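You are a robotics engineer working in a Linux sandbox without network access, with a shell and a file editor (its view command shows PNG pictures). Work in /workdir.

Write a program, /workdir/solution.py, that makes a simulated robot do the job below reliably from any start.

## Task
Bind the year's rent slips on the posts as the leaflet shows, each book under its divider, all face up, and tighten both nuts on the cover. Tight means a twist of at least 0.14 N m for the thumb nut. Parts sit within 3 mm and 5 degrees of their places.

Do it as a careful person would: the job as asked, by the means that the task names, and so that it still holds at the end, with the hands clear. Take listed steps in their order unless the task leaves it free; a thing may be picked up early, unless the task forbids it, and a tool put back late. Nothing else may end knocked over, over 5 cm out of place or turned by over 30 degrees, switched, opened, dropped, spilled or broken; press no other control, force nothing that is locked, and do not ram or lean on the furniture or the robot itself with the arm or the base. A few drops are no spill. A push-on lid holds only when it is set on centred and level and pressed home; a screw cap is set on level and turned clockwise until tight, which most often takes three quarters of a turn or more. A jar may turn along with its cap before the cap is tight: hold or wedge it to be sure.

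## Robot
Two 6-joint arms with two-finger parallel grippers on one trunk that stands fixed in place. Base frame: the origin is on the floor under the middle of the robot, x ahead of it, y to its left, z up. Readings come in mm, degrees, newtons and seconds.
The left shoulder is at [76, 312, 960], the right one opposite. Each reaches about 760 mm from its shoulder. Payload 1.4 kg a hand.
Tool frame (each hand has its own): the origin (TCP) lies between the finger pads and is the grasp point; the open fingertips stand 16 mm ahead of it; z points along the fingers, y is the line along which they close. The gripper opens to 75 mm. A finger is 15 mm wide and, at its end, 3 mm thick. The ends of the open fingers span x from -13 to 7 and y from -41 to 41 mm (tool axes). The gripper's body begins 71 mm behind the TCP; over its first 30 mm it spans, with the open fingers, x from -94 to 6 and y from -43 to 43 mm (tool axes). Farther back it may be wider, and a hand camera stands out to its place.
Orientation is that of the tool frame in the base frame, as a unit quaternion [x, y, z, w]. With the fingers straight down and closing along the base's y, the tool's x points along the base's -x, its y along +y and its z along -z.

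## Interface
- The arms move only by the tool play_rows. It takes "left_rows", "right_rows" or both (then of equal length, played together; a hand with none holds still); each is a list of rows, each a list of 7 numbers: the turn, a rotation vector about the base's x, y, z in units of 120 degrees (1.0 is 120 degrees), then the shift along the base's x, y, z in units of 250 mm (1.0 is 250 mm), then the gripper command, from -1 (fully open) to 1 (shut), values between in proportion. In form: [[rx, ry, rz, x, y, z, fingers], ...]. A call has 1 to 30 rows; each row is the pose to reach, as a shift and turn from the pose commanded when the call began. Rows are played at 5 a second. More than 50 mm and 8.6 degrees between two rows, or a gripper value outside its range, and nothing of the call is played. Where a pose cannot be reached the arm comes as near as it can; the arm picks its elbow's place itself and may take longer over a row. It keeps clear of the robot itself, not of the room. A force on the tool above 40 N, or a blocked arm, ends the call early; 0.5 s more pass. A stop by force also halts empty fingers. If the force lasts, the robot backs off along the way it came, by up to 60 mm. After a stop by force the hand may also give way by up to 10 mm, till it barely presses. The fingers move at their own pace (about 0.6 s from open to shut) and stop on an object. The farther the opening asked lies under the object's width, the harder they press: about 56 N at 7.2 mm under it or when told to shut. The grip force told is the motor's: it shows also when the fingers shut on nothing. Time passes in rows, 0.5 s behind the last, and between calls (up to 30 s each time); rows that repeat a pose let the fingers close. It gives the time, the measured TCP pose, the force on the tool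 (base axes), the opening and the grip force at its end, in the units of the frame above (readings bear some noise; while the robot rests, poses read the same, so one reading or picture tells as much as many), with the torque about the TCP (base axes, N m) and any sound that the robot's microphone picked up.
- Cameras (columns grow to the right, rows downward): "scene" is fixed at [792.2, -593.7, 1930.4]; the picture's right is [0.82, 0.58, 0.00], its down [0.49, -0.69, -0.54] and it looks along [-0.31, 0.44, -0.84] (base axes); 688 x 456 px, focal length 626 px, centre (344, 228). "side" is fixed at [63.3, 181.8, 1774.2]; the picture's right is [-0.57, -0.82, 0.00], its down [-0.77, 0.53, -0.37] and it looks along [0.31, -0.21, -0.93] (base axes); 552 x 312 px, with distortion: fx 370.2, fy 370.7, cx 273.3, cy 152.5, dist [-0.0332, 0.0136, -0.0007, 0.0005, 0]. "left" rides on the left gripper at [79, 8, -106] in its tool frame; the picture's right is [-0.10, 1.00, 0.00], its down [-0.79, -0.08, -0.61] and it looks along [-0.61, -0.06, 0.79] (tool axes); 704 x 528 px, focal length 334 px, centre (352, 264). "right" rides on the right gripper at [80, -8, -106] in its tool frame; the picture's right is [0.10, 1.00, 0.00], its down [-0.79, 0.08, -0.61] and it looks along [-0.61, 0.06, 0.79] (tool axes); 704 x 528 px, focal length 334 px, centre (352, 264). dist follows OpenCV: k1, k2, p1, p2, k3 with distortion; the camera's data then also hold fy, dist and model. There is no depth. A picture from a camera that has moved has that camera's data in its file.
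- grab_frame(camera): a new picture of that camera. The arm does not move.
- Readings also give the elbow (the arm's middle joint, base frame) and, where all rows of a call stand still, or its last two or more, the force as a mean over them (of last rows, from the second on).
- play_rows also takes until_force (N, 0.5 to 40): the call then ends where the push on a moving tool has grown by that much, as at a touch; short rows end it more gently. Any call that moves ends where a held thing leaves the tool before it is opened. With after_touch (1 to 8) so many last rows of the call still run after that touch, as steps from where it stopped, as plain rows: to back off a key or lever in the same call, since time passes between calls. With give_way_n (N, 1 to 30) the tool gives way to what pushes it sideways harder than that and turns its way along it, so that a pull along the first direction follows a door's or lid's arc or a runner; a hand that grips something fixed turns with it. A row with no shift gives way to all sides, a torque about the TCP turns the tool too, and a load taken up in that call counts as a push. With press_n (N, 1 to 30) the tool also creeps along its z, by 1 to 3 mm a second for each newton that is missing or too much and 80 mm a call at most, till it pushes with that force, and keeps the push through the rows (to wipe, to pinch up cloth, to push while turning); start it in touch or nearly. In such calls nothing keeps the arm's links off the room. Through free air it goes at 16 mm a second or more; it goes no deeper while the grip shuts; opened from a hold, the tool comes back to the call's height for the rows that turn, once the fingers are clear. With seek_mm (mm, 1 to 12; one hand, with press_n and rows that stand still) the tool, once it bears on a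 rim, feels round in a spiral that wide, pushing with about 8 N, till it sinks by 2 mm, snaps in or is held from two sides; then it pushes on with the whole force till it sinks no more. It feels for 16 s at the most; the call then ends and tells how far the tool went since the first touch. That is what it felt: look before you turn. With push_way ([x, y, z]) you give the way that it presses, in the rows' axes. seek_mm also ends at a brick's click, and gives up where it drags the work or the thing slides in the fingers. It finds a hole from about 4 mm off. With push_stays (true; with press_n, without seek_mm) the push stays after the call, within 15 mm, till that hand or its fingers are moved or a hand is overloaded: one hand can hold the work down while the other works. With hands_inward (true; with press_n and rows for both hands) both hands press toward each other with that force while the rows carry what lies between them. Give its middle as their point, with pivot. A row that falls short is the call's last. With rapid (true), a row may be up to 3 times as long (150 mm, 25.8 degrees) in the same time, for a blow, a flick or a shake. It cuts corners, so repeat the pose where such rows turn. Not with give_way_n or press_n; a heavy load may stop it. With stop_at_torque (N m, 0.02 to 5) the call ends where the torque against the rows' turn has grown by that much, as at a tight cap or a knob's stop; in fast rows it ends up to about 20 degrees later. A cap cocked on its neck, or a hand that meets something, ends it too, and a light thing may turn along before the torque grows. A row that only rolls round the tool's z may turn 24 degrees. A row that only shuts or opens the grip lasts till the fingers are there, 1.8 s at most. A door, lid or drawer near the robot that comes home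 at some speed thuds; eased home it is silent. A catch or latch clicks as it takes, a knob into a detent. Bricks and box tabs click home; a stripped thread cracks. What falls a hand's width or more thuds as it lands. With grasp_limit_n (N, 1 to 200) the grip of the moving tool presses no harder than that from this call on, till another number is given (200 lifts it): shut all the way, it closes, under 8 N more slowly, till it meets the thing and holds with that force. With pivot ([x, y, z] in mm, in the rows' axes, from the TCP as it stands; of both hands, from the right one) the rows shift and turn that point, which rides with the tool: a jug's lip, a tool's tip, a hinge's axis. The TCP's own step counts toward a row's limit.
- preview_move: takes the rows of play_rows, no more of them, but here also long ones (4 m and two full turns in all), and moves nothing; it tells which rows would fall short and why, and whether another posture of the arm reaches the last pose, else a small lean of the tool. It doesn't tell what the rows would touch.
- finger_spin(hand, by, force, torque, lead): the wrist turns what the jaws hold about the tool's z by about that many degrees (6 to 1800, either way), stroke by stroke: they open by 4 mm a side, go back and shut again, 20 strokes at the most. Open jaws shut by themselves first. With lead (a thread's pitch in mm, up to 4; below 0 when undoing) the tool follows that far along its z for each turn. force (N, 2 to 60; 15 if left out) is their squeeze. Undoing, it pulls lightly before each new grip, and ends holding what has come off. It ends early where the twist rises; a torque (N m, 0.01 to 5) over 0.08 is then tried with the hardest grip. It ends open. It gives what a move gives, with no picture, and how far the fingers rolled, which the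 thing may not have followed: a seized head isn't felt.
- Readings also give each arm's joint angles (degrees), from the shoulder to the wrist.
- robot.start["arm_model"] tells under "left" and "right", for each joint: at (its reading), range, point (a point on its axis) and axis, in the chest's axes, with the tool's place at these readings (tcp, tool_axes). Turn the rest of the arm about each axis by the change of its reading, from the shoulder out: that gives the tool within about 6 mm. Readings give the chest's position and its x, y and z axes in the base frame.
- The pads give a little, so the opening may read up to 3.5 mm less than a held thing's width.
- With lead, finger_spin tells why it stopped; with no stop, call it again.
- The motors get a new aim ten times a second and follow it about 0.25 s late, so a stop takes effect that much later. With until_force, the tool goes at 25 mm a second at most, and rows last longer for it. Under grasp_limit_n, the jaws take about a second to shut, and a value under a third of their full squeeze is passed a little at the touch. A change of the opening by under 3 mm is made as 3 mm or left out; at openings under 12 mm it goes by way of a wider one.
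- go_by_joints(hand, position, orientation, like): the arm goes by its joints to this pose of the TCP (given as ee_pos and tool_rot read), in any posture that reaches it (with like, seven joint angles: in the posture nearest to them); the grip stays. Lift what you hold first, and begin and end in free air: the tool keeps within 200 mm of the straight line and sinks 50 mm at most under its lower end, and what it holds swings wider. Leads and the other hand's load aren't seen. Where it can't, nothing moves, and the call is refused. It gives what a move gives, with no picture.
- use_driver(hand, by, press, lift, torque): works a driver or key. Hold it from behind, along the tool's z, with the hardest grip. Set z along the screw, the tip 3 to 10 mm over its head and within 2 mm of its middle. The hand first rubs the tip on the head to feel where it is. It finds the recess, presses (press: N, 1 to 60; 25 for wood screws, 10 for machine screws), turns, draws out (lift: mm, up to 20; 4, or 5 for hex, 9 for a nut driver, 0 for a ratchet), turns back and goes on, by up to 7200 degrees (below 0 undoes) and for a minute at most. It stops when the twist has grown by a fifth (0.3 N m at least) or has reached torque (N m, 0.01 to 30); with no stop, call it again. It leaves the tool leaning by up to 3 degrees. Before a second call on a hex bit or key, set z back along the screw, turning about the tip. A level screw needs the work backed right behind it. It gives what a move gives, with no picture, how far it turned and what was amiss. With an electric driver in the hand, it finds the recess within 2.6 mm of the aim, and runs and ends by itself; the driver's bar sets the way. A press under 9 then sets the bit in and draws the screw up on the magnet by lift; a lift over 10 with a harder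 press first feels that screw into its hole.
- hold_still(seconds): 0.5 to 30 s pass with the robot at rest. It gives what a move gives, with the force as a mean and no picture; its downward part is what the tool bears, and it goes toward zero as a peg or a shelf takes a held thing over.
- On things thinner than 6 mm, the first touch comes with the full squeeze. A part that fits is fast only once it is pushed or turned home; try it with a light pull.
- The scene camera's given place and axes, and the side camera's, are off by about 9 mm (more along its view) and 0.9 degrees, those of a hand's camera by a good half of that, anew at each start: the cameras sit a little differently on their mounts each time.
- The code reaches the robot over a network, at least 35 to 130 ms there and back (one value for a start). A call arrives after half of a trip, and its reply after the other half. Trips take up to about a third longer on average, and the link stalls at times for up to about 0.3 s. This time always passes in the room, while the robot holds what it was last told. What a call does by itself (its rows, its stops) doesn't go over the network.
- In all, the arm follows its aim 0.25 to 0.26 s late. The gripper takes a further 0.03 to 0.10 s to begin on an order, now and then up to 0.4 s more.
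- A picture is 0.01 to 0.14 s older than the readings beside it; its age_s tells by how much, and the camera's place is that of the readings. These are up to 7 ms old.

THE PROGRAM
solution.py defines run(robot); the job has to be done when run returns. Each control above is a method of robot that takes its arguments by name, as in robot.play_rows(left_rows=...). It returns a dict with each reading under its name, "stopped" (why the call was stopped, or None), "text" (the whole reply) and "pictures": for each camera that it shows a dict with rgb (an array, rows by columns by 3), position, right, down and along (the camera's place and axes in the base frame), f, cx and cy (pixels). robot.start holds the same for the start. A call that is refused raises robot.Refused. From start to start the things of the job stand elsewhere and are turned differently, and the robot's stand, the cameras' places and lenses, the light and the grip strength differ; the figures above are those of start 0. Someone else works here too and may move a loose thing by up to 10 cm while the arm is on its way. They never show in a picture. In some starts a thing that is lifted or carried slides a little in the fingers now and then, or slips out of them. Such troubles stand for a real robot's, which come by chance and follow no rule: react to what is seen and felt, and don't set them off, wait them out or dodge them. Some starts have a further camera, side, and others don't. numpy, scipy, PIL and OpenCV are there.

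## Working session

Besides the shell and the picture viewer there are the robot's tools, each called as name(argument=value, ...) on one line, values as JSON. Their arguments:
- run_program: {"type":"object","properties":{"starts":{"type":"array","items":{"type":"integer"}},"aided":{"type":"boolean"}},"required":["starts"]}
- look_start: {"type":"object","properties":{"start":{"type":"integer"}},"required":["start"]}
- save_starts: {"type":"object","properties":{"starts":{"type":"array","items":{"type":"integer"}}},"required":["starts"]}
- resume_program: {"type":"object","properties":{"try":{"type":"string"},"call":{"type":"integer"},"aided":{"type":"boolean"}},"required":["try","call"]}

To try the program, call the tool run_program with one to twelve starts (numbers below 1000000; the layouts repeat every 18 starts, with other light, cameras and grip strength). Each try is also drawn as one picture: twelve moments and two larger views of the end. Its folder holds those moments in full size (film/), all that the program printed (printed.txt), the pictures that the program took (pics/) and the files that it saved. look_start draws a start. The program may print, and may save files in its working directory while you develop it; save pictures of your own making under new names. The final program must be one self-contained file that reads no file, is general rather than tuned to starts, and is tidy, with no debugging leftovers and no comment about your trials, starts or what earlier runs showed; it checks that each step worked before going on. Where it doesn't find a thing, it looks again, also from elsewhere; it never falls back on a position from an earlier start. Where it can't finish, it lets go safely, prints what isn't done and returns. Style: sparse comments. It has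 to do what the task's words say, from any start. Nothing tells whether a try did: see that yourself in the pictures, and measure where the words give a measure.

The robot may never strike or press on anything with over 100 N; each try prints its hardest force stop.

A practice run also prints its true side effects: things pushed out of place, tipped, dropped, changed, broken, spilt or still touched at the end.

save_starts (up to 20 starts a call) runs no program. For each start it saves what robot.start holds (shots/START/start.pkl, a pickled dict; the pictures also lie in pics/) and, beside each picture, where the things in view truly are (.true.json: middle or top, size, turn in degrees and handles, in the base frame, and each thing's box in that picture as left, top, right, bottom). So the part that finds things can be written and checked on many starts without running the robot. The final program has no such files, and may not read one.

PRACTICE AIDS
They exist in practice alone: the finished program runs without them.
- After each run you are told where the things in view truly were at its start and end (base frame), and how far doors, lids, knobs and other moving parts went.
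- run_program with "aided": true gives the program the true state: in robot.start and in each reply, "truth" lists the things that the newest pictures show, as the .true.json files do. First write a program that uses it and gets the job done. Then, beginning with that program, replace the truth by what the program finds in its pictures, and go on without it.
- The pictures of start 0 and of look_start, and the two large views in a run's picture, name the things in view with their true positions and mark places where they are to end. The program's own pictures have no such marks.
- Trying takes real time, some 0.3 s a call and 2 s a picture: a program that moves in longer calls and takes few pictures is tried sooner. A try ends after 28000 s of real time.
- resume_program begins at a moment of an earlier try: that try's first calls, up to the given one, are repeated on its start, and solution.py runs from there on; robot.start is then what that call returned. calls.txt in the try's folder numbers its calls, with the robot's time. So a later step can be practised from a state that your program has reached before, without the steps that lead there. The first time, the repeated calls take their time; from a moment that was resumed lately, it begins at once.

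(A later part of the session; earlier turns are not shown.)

View /workdir/pics/m0.png

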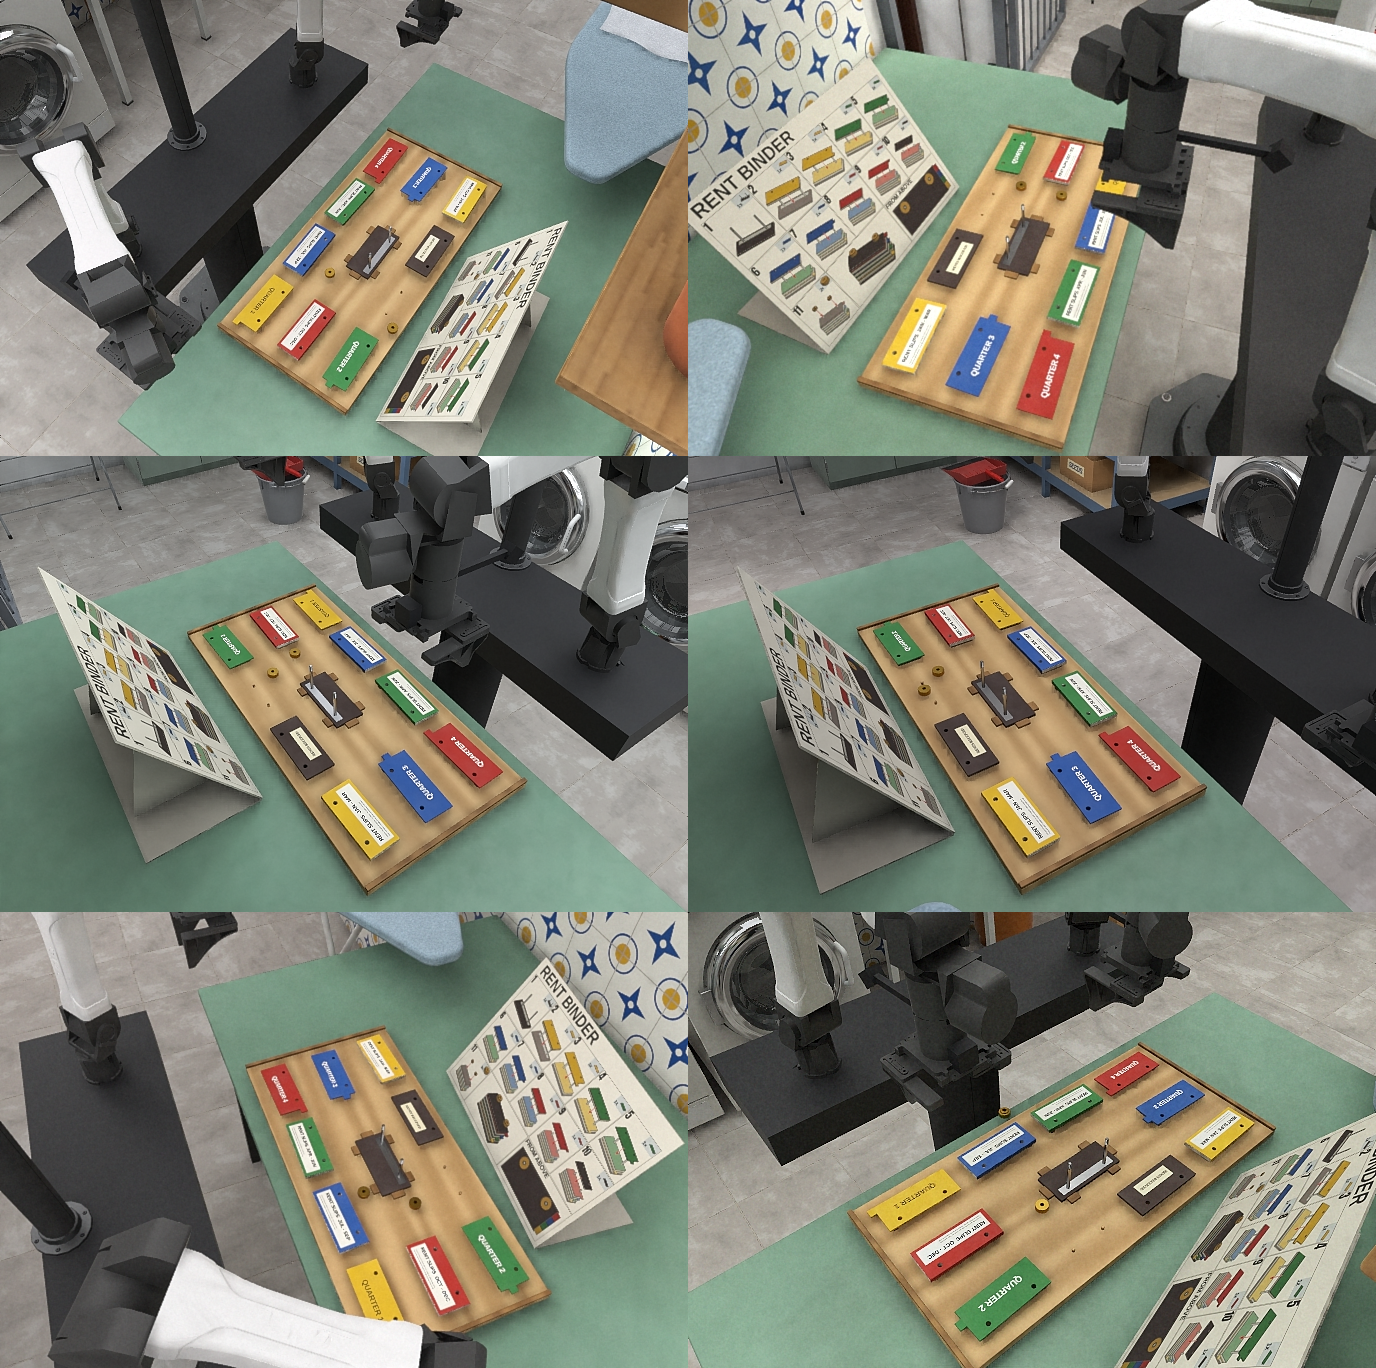

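View /workdir/pics/m1.png

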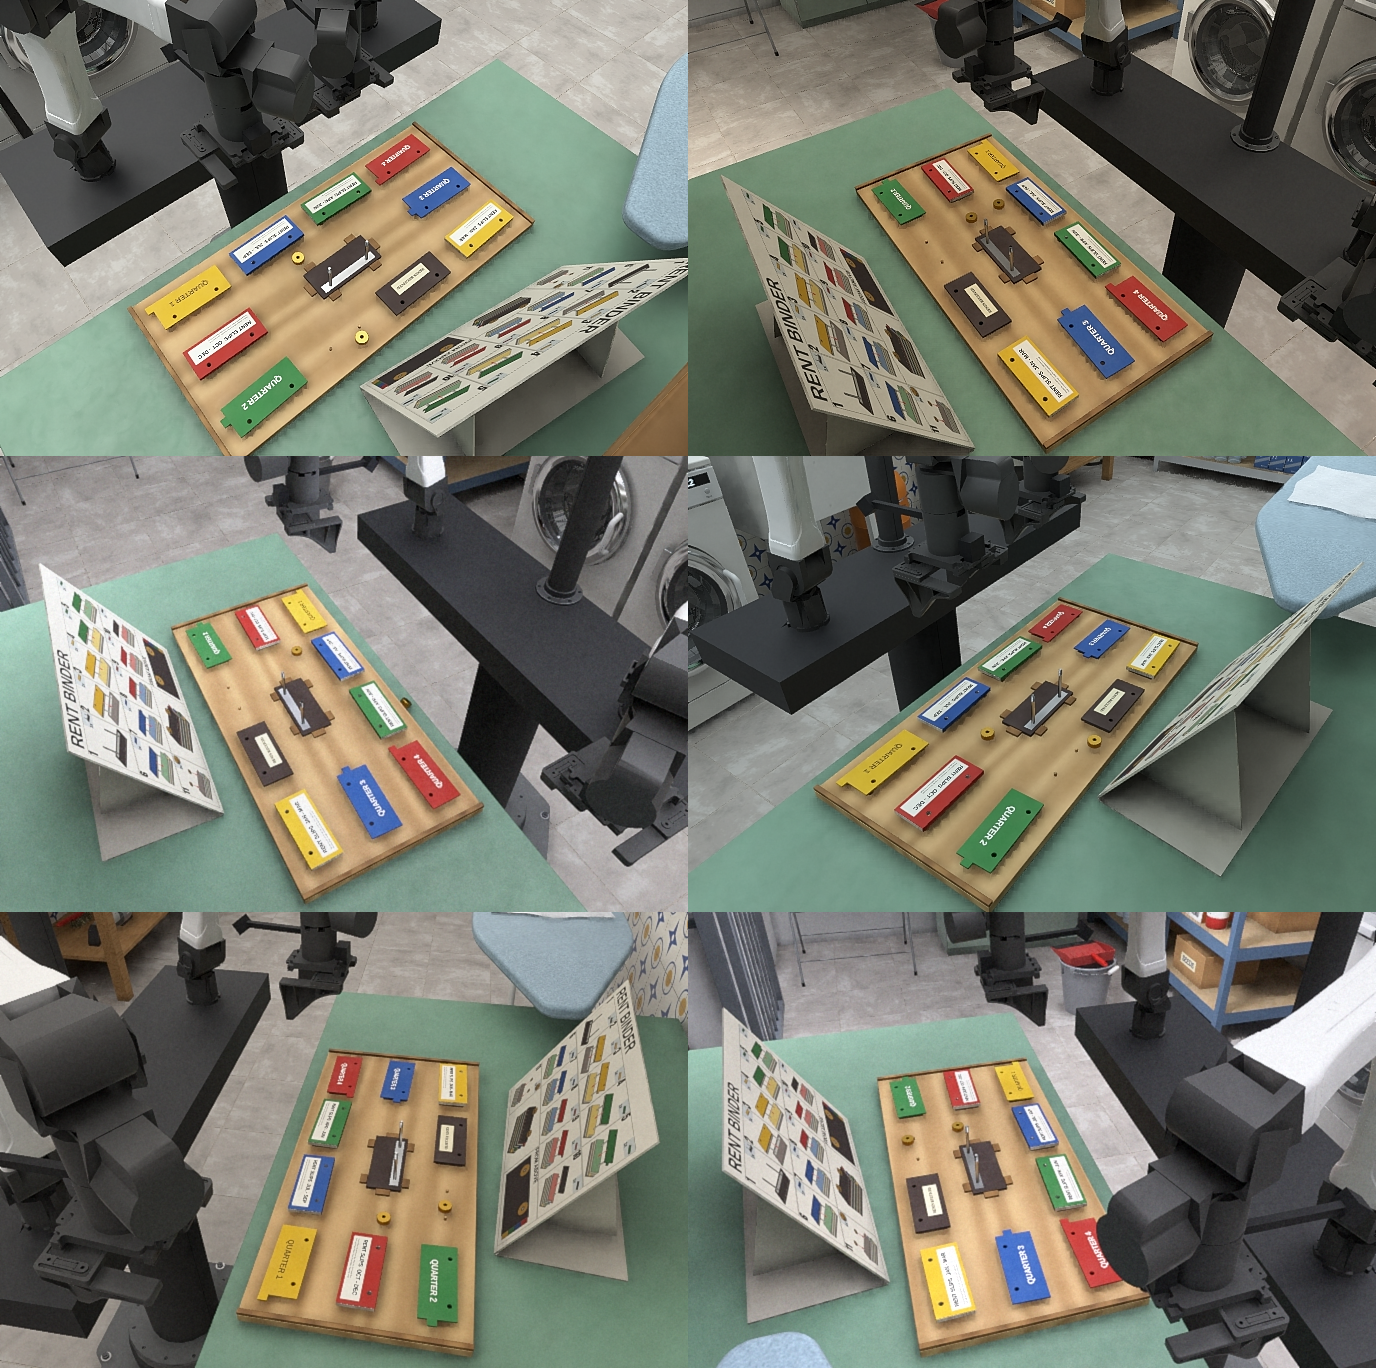

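View /workdir/pics/m2.png

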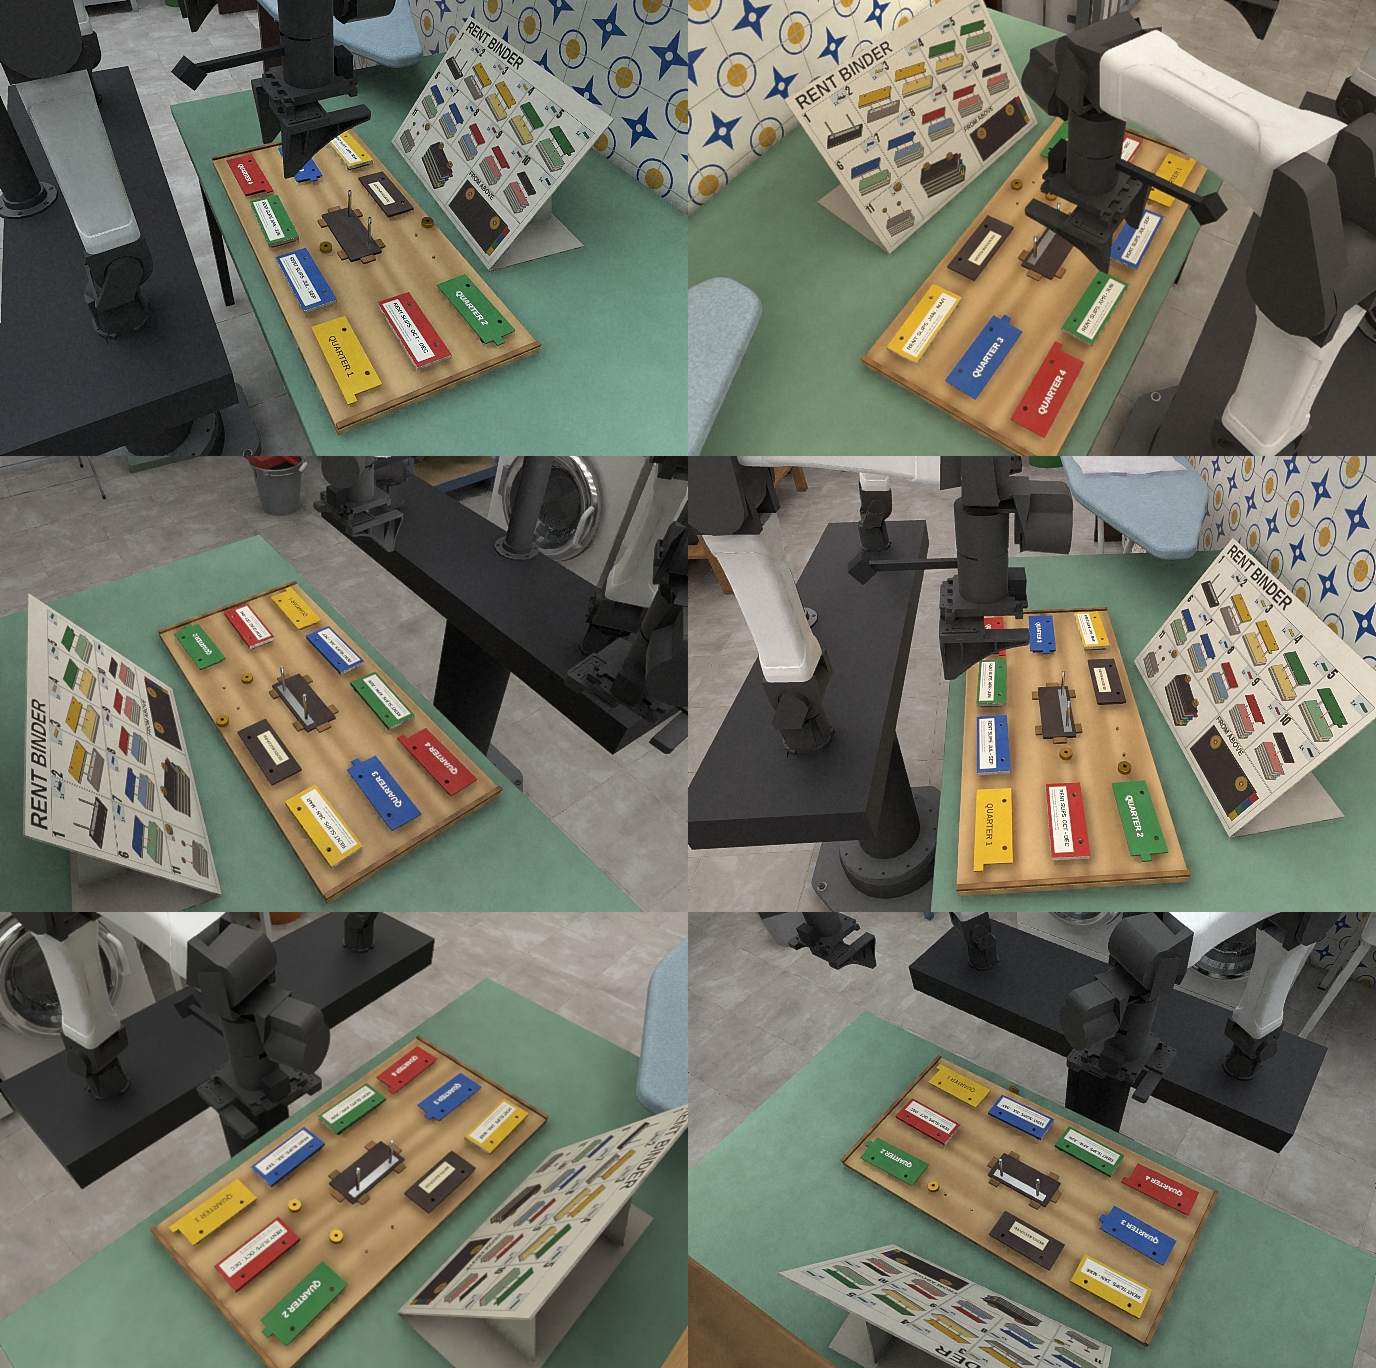

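```bash
cd /workdir; python3 -c "
import json,pickle
for i in (5,8,17,1):
  for c in ('scene','side','left','right'):
    t=json.load(open(f'shots/{i}/pics/000_{c}.true.json'))
    for o in t['things']:
        if 'slip' not in o['name'] and 'divider' not in o['name'] and 'cover' not in o['name']: print(i,c,o)
"
python3 -c "
import cv2,numpy as np
a=cv2.imread('shots/1/pics/000_scene.png')[40:370,0:290]
b=cv2.imread('shots/4/pics/000_scene.png')[20:350,400:688]
cv2.imwrite('pics/a.png',cv2.resize(np.hstack([a,b]),None,fx=3,fy=3,interpolation=cv2.INTER_CUBIC))
ims=[]
for i,(x,y) in ((5,(316,200)),(8,(405,245)),(17,(326,176))):
    a=cv2.imread(f'shots/{i}/pics/000_scene.png')[y-30:y+30,x-30:x+30]
    ims.append(cv2.resize(a,None,fx=8,fy=8,interpolation=cv2.INTER_CUBIC))
cv2.imwrite('pics/b.png',np.hstack(ims))
ims=[np.hstack([cv2.imread(f'shots/{i}/pics/000_{c}.png') for c in ('right','left')]) for i in (5,8,17)]
cv2.imwrite('pics/c.png',np.vstack(ims))
"
```

```text
5 scene {'name': 'thumb nut', 'centre': [242.0, -62.0, 736.0], 'size': [22.0, 22.0, 12.0], 'yaw': -90.0, 'tilt': 180, 'foot_top_z': [730.0, 742.0], 'box': [310, 195, 323, 207]}
5 scene {'name': 'thumb nut', 'centre': [455.0, -156.0, 751.0], 'size': [22.0, 22.0, 12.0], 'yaw': -86.0, 'tilt': 0, 'foot_top_z': [745.0, 757.0], 'box': [347, 287, 361, 302]}
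5 scene {'name': 'post binder', 'centre': [437.0, -60.0, 777.0], 'size': [130.0, 58.0, 65.0], 'yaw': -90.0, 'tilt': 0, 'foot_top_z': [745.0, 810.0], 'box': [350, 226, 432, 291]}
5 scene {'name': 'binder work board', 'centre': [429.0, -60.0, 741.0], 'size': [660.0, 320.0, 23.0], 'yaw': -90.0, 'tilt': 0, 'foot_top_z': [730.0, 753.0], 'box': [159, 130, 588, 456]}
5 side {'name': 'thumb nut', 'centre': [242.0, -62.0, 736.0], 'size': [22.0, 22.0, 12.0], 'yaw': -90.0, 'tilt': 180, 'foot_top_z': [730.0, 742.0], 'box': [196, 183, 204, 190]}
5 side {'name': 'thumb nut', 'centre': [455.0, -156.0, 751.0], 'size': [22.0, 22.0, 12.0], 'yaw': -86.0, 'tilt': 0, 'foot_top_z': [745.0, 757.0], 'box': [274, 187, 282, 194]}
5 side {'name': 'post binder', 'centre': [437.0, -60.0, 777.0], 'size': [130.0, 58.0, 65.0], 'yaw': -90.0, 'tilt': 0, 'foot_top_z': [745.0, 810.0], 'box': [253, 153, 279, 188]}
5 side {'name': 'binder work board', 'centre': [429.0, -60.0, 741.0], 'size': [660.0, 320.0, 23.0], 'yaw': -90.0, 'tilt': 0, 'foot_top_z': [730.0, 753.0], 'box': [206, 138, 353, 252]}
5 left {'name': 'thumb nut', 'centre': [242.0, -62.0, 736.0], 'size': [22.0, 22.0, 12.0], 'yaw': -90.0, 'tilt': 180, 'foot_top_z': [730.0, 742.0], 'box': [126, 19, 160, 52]}
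5 left {'name': 'thumb nut', 'centre': [455.0, -156.0, 751.0], 'size': [22.0, 22.0, 12.0], 'yaw': -86.0, 'tilt': 0, 'foot_top_z': [745.0, 757.0], 'box': [123, 257, 147, 277]}
5 left {'name': 'post binder', 'centre': [437.0, -60.0, 777.0], 'size': [130.0, 58.0, 65.0], 'yaw': -90.0, 'tilt': 0, 'foot_top_z': [745.0, 810.0], 'box': [145, 218, 276, 297]}
5 left {'name': 'binder work board', 'centre': [429.0, -60.0, 741.0], 'size': [660.0, 320.0, 23.0], 'yaw': -90.0, 'tilt': 0, 'foot_top_z': [730.0, 753.0], 'box': [0, 42, 552, 355]}
5 right {'name': 'thumb nut', 'centre': [242.0, -62.0, 736.0], 'size': [22.0, 22.0, 12.0], 'yaw': -90.0, 'tilt': 180, 'foot_top_z': [730.0, 742.0], 'box': [545, 28, 578, 60]}
5 right {'name': 'thumb nut', 'centre': [455.0, -156.0, 751.0], 'size': [22.0, 22.0, 12.0], 'yaw': -86.0, 'tilt': 0, 'foot_top_z': [745.0, 757.0], 'box': [392, 242, 412, 262]}
5 right {'name': 'post binder', 'centre': [437.0, -60.0, 777.0], 'size': [130.0, 58.0, 65.0], 'yaw': -90.0, 'tilt': 0, 'foot_top_z': [745.0, 810.0], 'box': [425, 216, 550, 294]}
5 right {'name': 'binder work board', 'centre': [429.0, -60.0, 741.0], 'size': [660.0, 320.0, 23.0], 'yaw': -90.0, 'tilt': 0, 'foot_top_z': [730.0, 753.0], 'box': [154, 23, 704, 348]}
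8 scene {'name': 'thumb nut', 'centre': [309.0, 20.0, 739.0], 'size': [22.0, 22.0, 12.0], 'yaw': -29.0, 'tilt': 41, 'foot_top_z': [725.0, 753.0], 'box': [400, 241, 412, 252]}
8 scene {'name': 'thumb nut', 'centre': [435.0, -193.0, 751.0], 'size': [22.0, 22.0, 12.0], 'yaw': -53.0, 'tilt': 0, 'foot_top_z': [745.0, 757.0], 'box': [291, 190, 302, 200]}
8 scene {'name': 'post binder', 'centre': [487.0, -60.0, 777.0], 'size': [130.0, 58.0, 65.0], 'yaw': -90.0, 'tilt': 0, 'foot_top_z': [745.0, 810.0], 'box': [274, 215, 332, 281]}
8 scene {'name': 'binder work board', 'centre': [479.0, -60.0, 741.0], 'size': [660.0, 320.0, 23.0], 'yaw': -90.0, 'tilt': 0, 'foot_top_z': [730.0, 753.0], 'box': [171, 127, 484, 448]}
8 side {'name': 'thumb nut', 'centre': [309.0, 20.0, 739.0], 'size': [22.0, 22.0, 12.0], 'yaw': -29.0, 'tilt': 41, 'foot_top_z': [725.0, 753.0], 'box': [203, 183, 212, 192]}
8 side {'name': 'thumb nut', 'centre': [435.0, -193.0, 751.0], 'size': [22.0, 22.0, 12.0], 'yaw': -53.0, 'tilt': 0, 'foot_top_z': [745.0, 757.0], 'box': [286, 209, 297, 218]}
8 side {'name': 'post binder', 'centre': [487.0, -60.0, 777.0], 'size': [130.0, 58.0, 65.0], 'yaw': -90.0, 'tilt': 0, 'foot_top_z': [745.0, 810.0], 'box': [270, 155, 313, 200]}
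8 side {'name': 'binder work board', 'centre': [479.0, -60.0, 741.0], 'size': [660.0, 320.0, 23.0], 'yaw': -90.0, 'tilt': 0, 'foot_top_z': [730.0, 753.0], 'box': [196, 141, 447, 299]}
8 left {'name': 'thumb nut', 'centre': [309.0, 20.0, 739.0], 'size': [22.0, 22.0, 12.0], 'yaw': -29.0, 'tilt': 41, 'foot_top_z': [725.0, 753.0]}
8 left {'name': 'thumb nut', 'centre': [435.0, -193.0, 751.0], 'size': [22.0, 22.0, 12.0], 'yaw': -53.0, 'tilt': 0, 'foot_top_z': [745.0, 757.0]}
8 left {'name': 'post binder', 'centre': [487.0, -60.0, 777.0], 'size': [130.0, 58.0, 65.0], 'yaw': -90.0, 'tilt': 0, 'foot_top_z': [745.0, 810.0], 'box': [0, 306, 49, 360]}
8 left {'name': 'binder work board', 'centre': [479.0, -60.0, 741.0], 'size': [660.0, 320.0, 23.0], 'yaw': -90.0, 'tilt': 0, 'foot_top_z': [730.0, 753.0], 'box': [0, 179, 233, 395]}
8 right {'name': 'thumb nut', 'centre': [309.0, 20.0, 739.0], 'size': [22.0, 22.0, 12.0], 'yaw': -29.0, 'tilt': 41, 'foot_top_z': [725.0, 753.0], 'box': [663, 70, 698, 101]}
8 right {'name': 'thumb nut', 'centre': [435.0, -193.0, 751.0], 'size': [22.0, 22.0, 12.0], 'yaw': -53.0, 'tilt': 0, 'foot_top_z': [745.0, 757.0], 'box': [398, 202, 419, 224]}
8 right {'name': 'post binder', 'centre': [487.0, -60.0, 777.0], 'size': [130.0, 58.0, 65.0], 'yaw': -90.0, 'tilt': 0, 'foot_top_z': [745.0, 810.0], 'box': [455, 230, 583, 304]}
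8 right {'name': 'binder work board', 'centre': [479.0, -60.0, 741.0], 'size': [660.0, 320.0, 23.0], 'yaw': -90.0, 'tilt': 0, 'foot_top_z': [730.0, 753.0], 'box': [192, 80, 704, 343]}
17 scene {'name': 'thumb nut', 'centre': [259.0, -97.0, 740.0], 'size': [22.0, 22.0, 12.0], 'yaw': -154.0, 'tilt': 53, 'foot_top_z': [725.0, 755.0], 'box': [321, 173, 331, 182]}
17 scene {'name': 'thumb nut', 'centre': [541.0, -97.0, 751.0], 'size': [22.0, 22.0, 12.0], 'yaw': -56.0, 'tilt': 0, 'foot_top_z': [745.0, 757.0], 'box': [239, 268, 252, 281]}
17 scene {'name': 'post binder', 'centre': [437.0, 40.0, 777.0], 'size': [130.0, 58.0, 65.0], 'yaw': -90.0, 'tilt': 0, 'foot_top_z': [745.0, 810.0], 'box': [300, 241, 373, 296]}
17 scene {'name': 'binder work board', 'centre': [429.0, 40.0, 741.0], 'size': [660.0, 320.0, 23.0], 'yaw': -90.0, 'tilt': 0, 'foot_top_z': [730.0, 753.0], 'box': [152, 143, 531, 435]}
17 side {'name': 'thumb nut', 'centre': [259.0, -97.0, 740.0], 'size': [22.0, 22.0, 12.0], 'yaw': -154.0, 'tilt': 53, 'foot_top_z': [725.0, 755.0], 'box': [350, 172, 359, 181]}
17 side {'name': 'thumb nut', 'centre': [541.0, -97.0, 751.0], 'size': [22.0, 22.0, 12.0], 'yaw': -56.0, 'tilt': 0, 'foot_top_z': [745.0, 757.0], 'box': [247, 143, 257, 150]}
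17 side {'name': 'post binder', 'centre': [437.0, 40.0, 777.0], 'size': [130.0, 58.0, 65.0], 'yaw': -90.0, 'tilt': 0, 'foot_top_z': [745.0, 810.0], 'box': [231, 147, 283, 199]}
17 side {'name': 'binder work board', 'centre': [429.0, 40.0, 741.0], 'size': [660.0, 320.0, 23.0], 'yaw': -90.0, 'tilt': 0, 'foot_top_z': [730.0, 753.0], 'box': [91, 120, 369, 315]}
17 left {'name': 'thumb nut', 'centre': [259.0, -97.0, 740.0], 'size': [22.0, 22.0, 12.0], 'yaw': -154.0, 'tilt': 53, 'foot_top_z': [725.0, 755.0], 'box': [100, 88, 128, 111]}
17 left {'name': 'thumb nut', 'centre': [541.0, -97.0, 751.0], 'size': [22.0, 22.0, 12.0], 'yaw': -56.0, 'tilt': 0, 'foot_top_z': [745.0, 757.0], 'box': [204, 297, 221, 311]}
17 left {'name': 'post binder', 'centre': [437.0, 40.0, 777.0], 'size': [130.0, 58.0, 65.0], 'yaw': -90.0, 'tilt': 0, 'foot_top_z': [745.0, 810.0], 'box': [229, 210, 337, 276]}
17 left {'name': 'binder work board', 'centre': [429.0, 40.0, 741.0], 'size': [660.0, 320.0, 23.0], 'yaw': -90.0, 'tilt': 0, 'foot_top_z': [730.0, 753.0], 'box': [0, 46, 593, 333]}
17 right {'name': 'thumb nut', 'centre': [259.0, -97.0, 740.0], 'size': [22.0, 22.0, 12.0], 'yaw': -154.0, 'tilt': 53, 'foot_top_z': [725.0, 755.0], 'box': [699, 127, 704, 143]}
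17 right {'name': 'thumb nut', 'centre': [541.0, -97.0, 751.0], 'size': [22.0, 22.0, 12.0], 'yaw': -56.0, 'tilt': 0, 'foot_top_z': [745.0, 757.0], 'box': [569, 329, 589, 344]}
17 right {'name': 'post binder', 'centre': [437.0, 40.0, 777.0], 'size': [130.0, 58.0, 65.0], 'yaw': -90.0, 'tilt': 0, 'foot_top_z': [745.0, 810.0], 'box': [655, 264, 704, 316]}
17 right {'name': 'binder work board', 'centre': [429.0, 40.0, 741.0], 'size': [660.0, 320.0, 23.0], 'yaw': -90.0, 'tilt': 0, 'foot_top_z': [730.0, 753.0], 'box': [465, 127, 704, 359]}
1 scene {'name': 'thumb nut', 'centre': [593.0, -102.0, 751.0], 'size': [22.0, 22.0, 12.0], 'yaw': -32.0, 'tilt': 0, 'foot_top_z': [745.0, 757.0], 'box': [328, 181, 339, 191]}
1 scene {'name': 'thumb nut', 'centre': [508.0, -100.0, 751.0], 'size': [22.0, 22.0, 12.0], 'yaw': -92.0, 'tilt': 0, 'foot_top_z': [745.0, 757.0], 'box': [368, 190, 379, 201]}
1 scene {'name': 'post binder', 'centre': [537.0, 40.0, 777.0], 'size': [130.0, 58.0, 65.0], 'yaw': -90.0, 'tilt': 0, 'foot_top_z': [745.0, 810.0], 'box': [309, 204, 362, 277]}
1 scene {'name': 'binder work board', 'centre': [529.0, 40.0, 741.0], 'size': [660.0, 320.0, 23.0], 'yaw': -90.0, 'tilt': 0, 'foot_top_z': [730.0, 753.0], 'box': [169, 124, 452, 453]}
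1 side {'name': 'thumb nut', 'centre': [593.0, -102.0, 751.0], 'size': [22.0, 22.0, 12.0], 'yaw': -32.0, 'tilt': 0, 'foot_top_z': [745.0, 757.0], 'box': [271, 164, 277, 169]}
1 side {'name': 'thumb nut', 'centre': [508.0, -100.0, 751.0], 'size': [22.0, 22.0, 12.0], 'yaw': -92.0, 'tilt': 0, 'foot_top_z': [745.0, 757.0], 'box': [291, 170, 298, 175]}
1 side {'name': 'post binder', 'centre': [537.0, 40.0, 777.0], 'size': [130.0, 58.0, 65.0], 'yaw': -90.0, 'tilt': 0, 'foot_top_z': [745.0, 810.0], 'box': [242, 163, 282, 197]}
1 side {'name': 'binder work board', 'centre': [529.0, 40.0, 741.0], 'size': [660.0, 320.0, 23.0], 'yaw': -90.0, 'tilt': 0, 'foot_top_z': [730.0, 753.0], 'box': [144, 147, 351, 260]}
1 left {'name': 'thumb nut', 'centre': [593.0, -102.0, 751.0], 'size': [22.0, 22.0, 12.0], 'yaw': -32.0, 'tilt': 0, 'foot_top_z': [745.0, 757.0]}
1 left {'name': 'thumb nut', 'centre': [508.0, -100.0, 751.0], 'size': [22.0, 22.0, 12.0], 'yaw': -92.0, 'tilt': 0, 'foot_top_z': [745.0, 757.0], 'box': [179, 273, 197, 288]}
1 left {'name': 'post binder', 'centre': [537.0, 40.0, 777.0], 'size': [130.0, 58.0, 65.0], 'yaw': -90.0, 'tilt': 0, 'foot_top_z': [745.0, 810.0], 'box': [272, 269, 336, 327]}
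1 left {'name': 'binder work board', 'centre': [529.0, 40.0, 741.0], 'size': [660.0, 320.0, 23.0], 'yaw': -90.0, 'tilt': 0, 'foot_top_z': [730.0, 753.0], 'box': [0, 152, 553, 365]}
1 right {'name': 'thumb nut', 'centre': [593.0, -102.0, 751.0], 'size': [22.0, 22.0, 12.0], 'yaw': -32.0, 'tilt': 0, 'foot_top_z': [745.0, 757.0], 'box': [557, 365, 572, 378]}
1 right {'name': 'thumb nut', 'centre': [508.0, -100.0, 751.0], 'size': [22.0, 22.0, 12.0], 'yaw': -92.0, 'tilt': 0, 'foot_top_z': [745.0, 757.0], 'box': [586, 328, 608, 344]}
1 right {'name': 'post binder', 'centre': [537.0, 40.0, 777.0], 'size': [130.0, 58.0, 65.0], 'yaw': -90.0, 'tilt': 0, 'foot_top_z': [745.0, 810.0], 'box': [621, 337, 704, 401]}
1 right {'name': 'binder work board', 'centre': [529.0, 40.0, 741.0], 'size': [660.0, 320.0, 23.0], 'yaw': -90.0, 'tilt': 0, 'foot_top_z': [730.0, 753.0], 'box': [422, 223, 704, 416]}
```

View /workdir/pics/a.png

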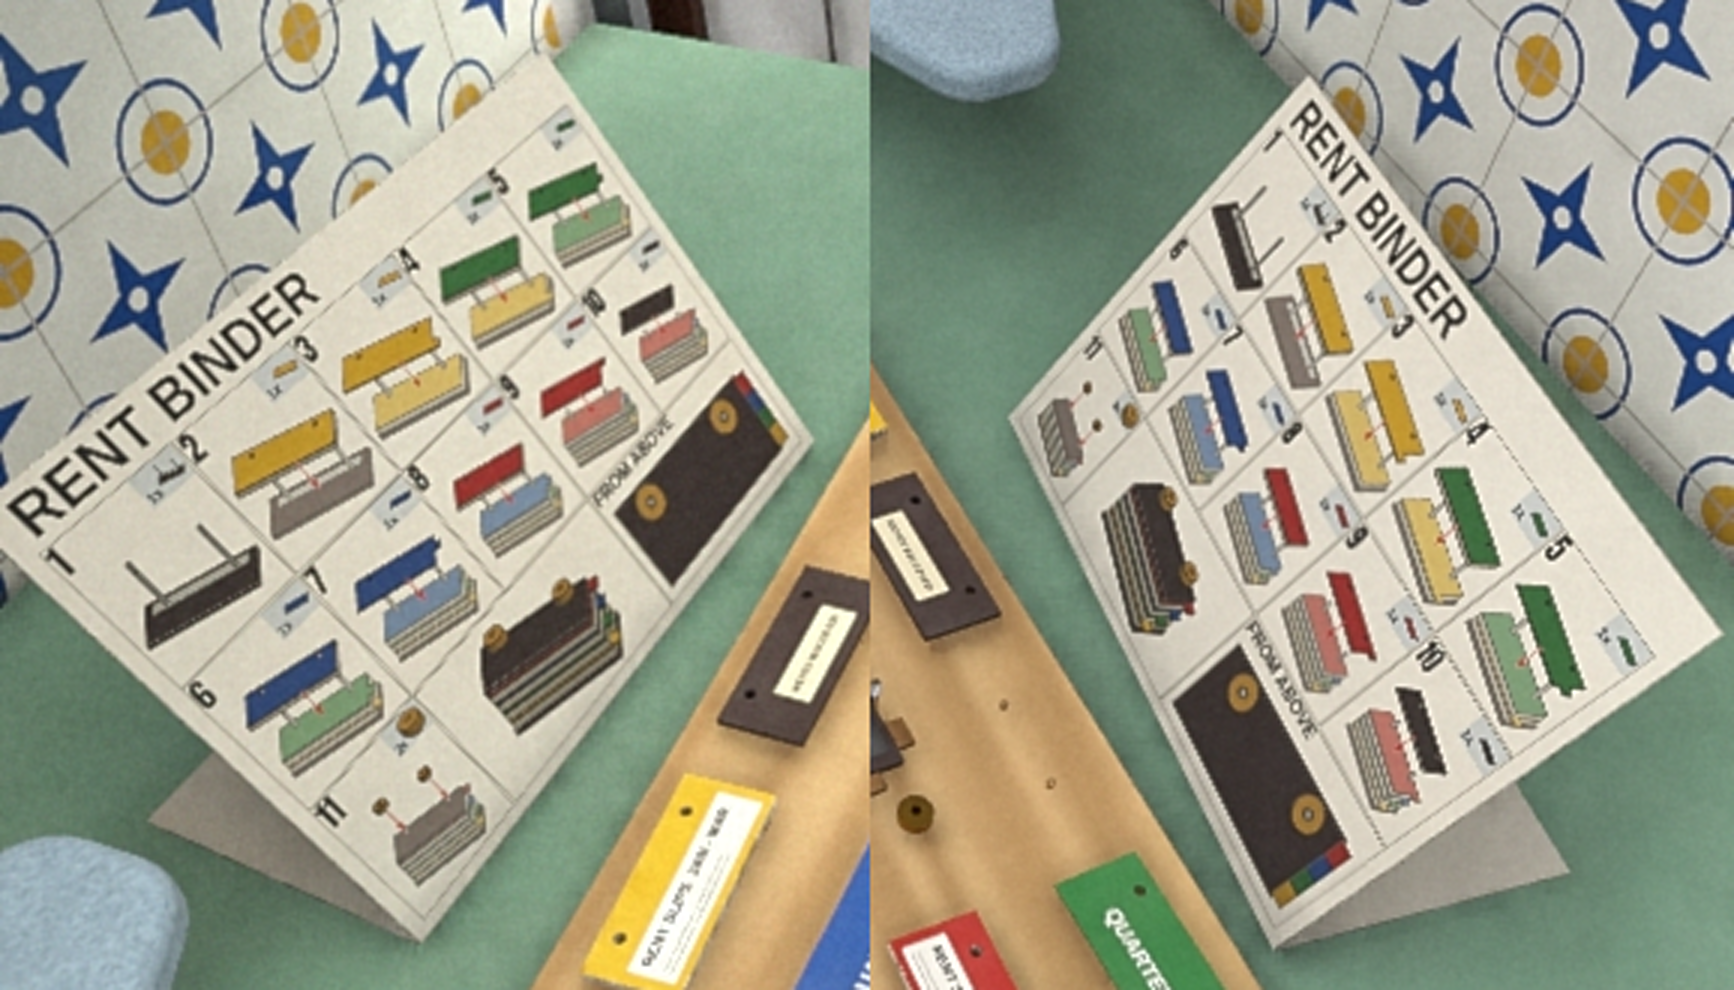

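View /workdir/pics/b.png

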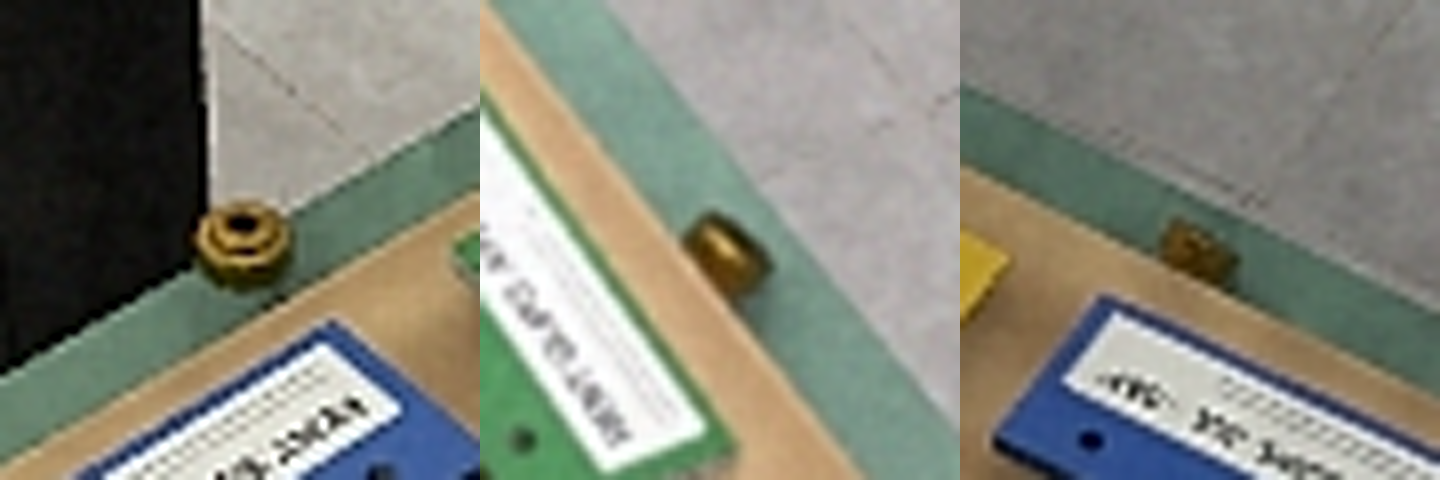

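View /workdir/pics/c.png

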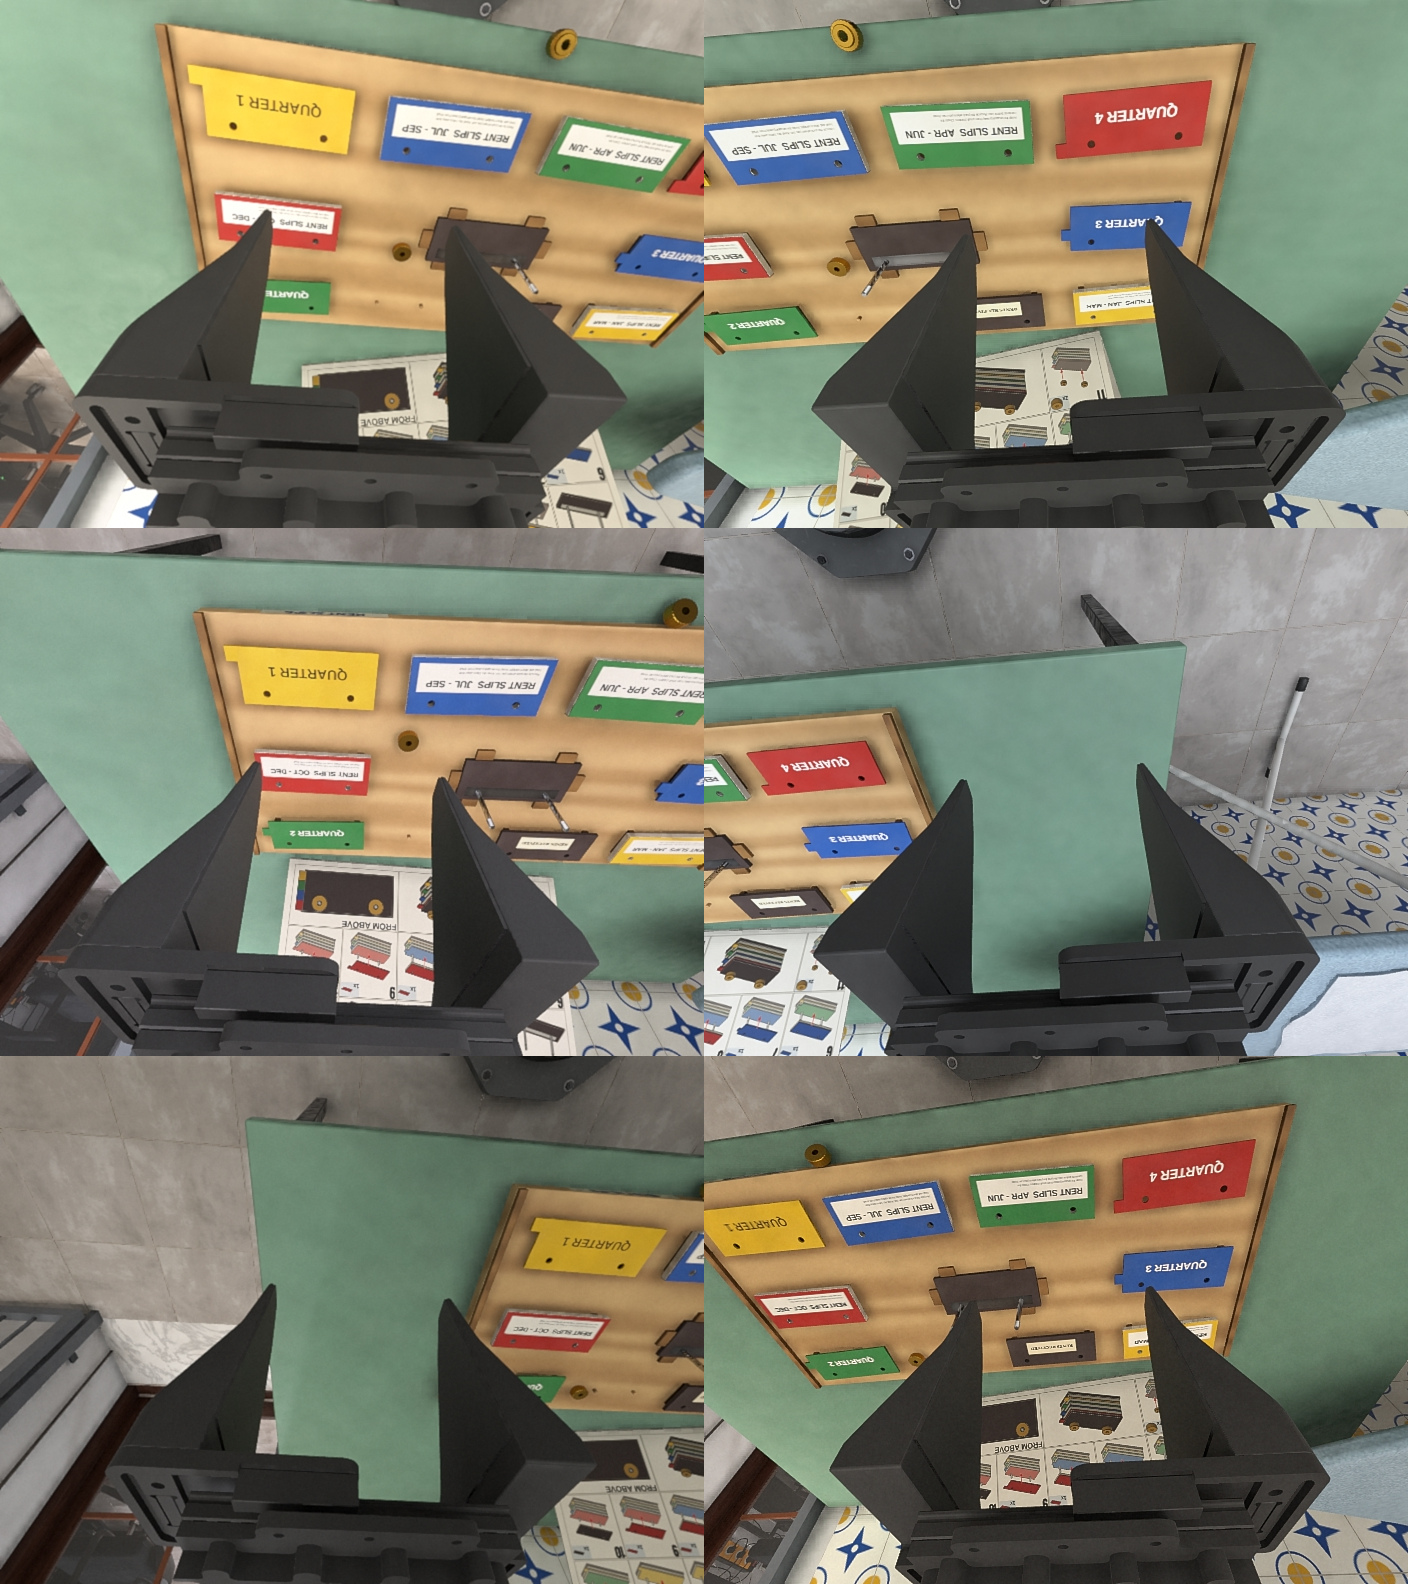

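```bash
mkdir -p /workdir/dev; cd /workdir; cat > solution.py <<'EOF'
import numpy as np, time, os, pickle
from scipy.spatial.transform import Rotation as Rot
DOWN=np.diag([-1.,1,-1])
def ori(yaw,pitch=0,roll=0):
    return Rot.from_euler('z',yaw,degrees=True).as_matrix()@DOWN@Rot.from_euler('YX',[pitch,roll],degrees=True).as_matrix()
def run(robot):
    print(os.getcwd(), os.listdir('.'), os.path.exists('/workdir/dev'), [a for a in dir(robot) if a[0]!='_'])
    s=robot.start
    cmd={h:(np.array(s[h+'_ee_pos']),Rot.from_quat(s[h+'_tool_rot']).as_matrix()) for h in('left','right')}
    log=[]
    def move(h,p,R,g=-1,**k):
        p0,R0=cmd[h]; p=np.array(p,float)
        rv=Rot.from_matrix(R@R0.T).as_rotvec(degrees=True)
        n=int(max(np.linalg.norm(p-p0)/30,np.linalg.norm(rv)/7,1))+1
        rows=[[*(rv*i/n/120),*((p-p0)*i/n/250),g] for i in range(1,n+1)]
        rows+=[rows[-1]]*2
        t=time.time()
        r=robot.play_rows(**{h+'_rows':[[float(x) for x in a] for a in rows]},**k)
        cmd[h]=(p,R)
        e=Rot.from_matrix(Rot.from_quat(r[h+'_tool_rot']).as_matrix()@R.T).as_rotvec(degrees=True)
        print('move',h,p,'err',np.round(r[h+'_ee_pos']-p,1),e.round(1),r[h+'_joint angles'],r[h+'_wrist_force'],r['stopped'],list(r['pictures']),r['time'],round(time.time()-t,1))
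        return r
    def snap(h):
        t=time.time()
        r=robot.grab_frame(camera=h); log.append(r); print('snap',list(r['pictures']),list(r.keys()),round(time.time()-t,1)); return r
    print(s.get('truth'))
    r=move('left',[400,150,900],ori(-45)); print(r['text']); print(r.keys())
    r=snap('left'); print(r['text'])
    move('left',[437,40,880],ori(-90)); snap('left')
    move('left',[445,40,835],ori(-90)); snap('left')
    move('left',[445,0,835],ori(-90,-15)); snap('left')
    move('left',[445,0,850],ori(-90,15)); snap('left')
    move('left',[400,100,880],ori(-45)); 
    move('left',[400,40,830],ori(0,15)); snap('left')
    move('left',[321,119,830],ori(-90)); snap('left')
    move('left',[321,119,790],ori(-90)); snap('left')
    move('left',[429,270,830],ori(-90)); snap('left')
    move('left',[429,270,790],ori(-90)); snap('left')
    move('left',[300,400,900],ori(0)); 
    move('right',[432,-101,880],ori(0)); snap('right')
    move('right',[432,-101,790],ori(0)); snap('right')
    move('right',[432,-101,790],ori(0),g=1); snap('right')
    move('right',[432,-101,790],ori(0),g=0); snap('right')
    r=robot.preview_move(right_rows=[[0,0,0,1.2,0,0,0]]); print(r)
    r=robot.hold_still(seconds=1); print(r['text'])
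    pickle.dump(log,open('log.pkl','wb'))
EOF
```

```text
(no output)
```

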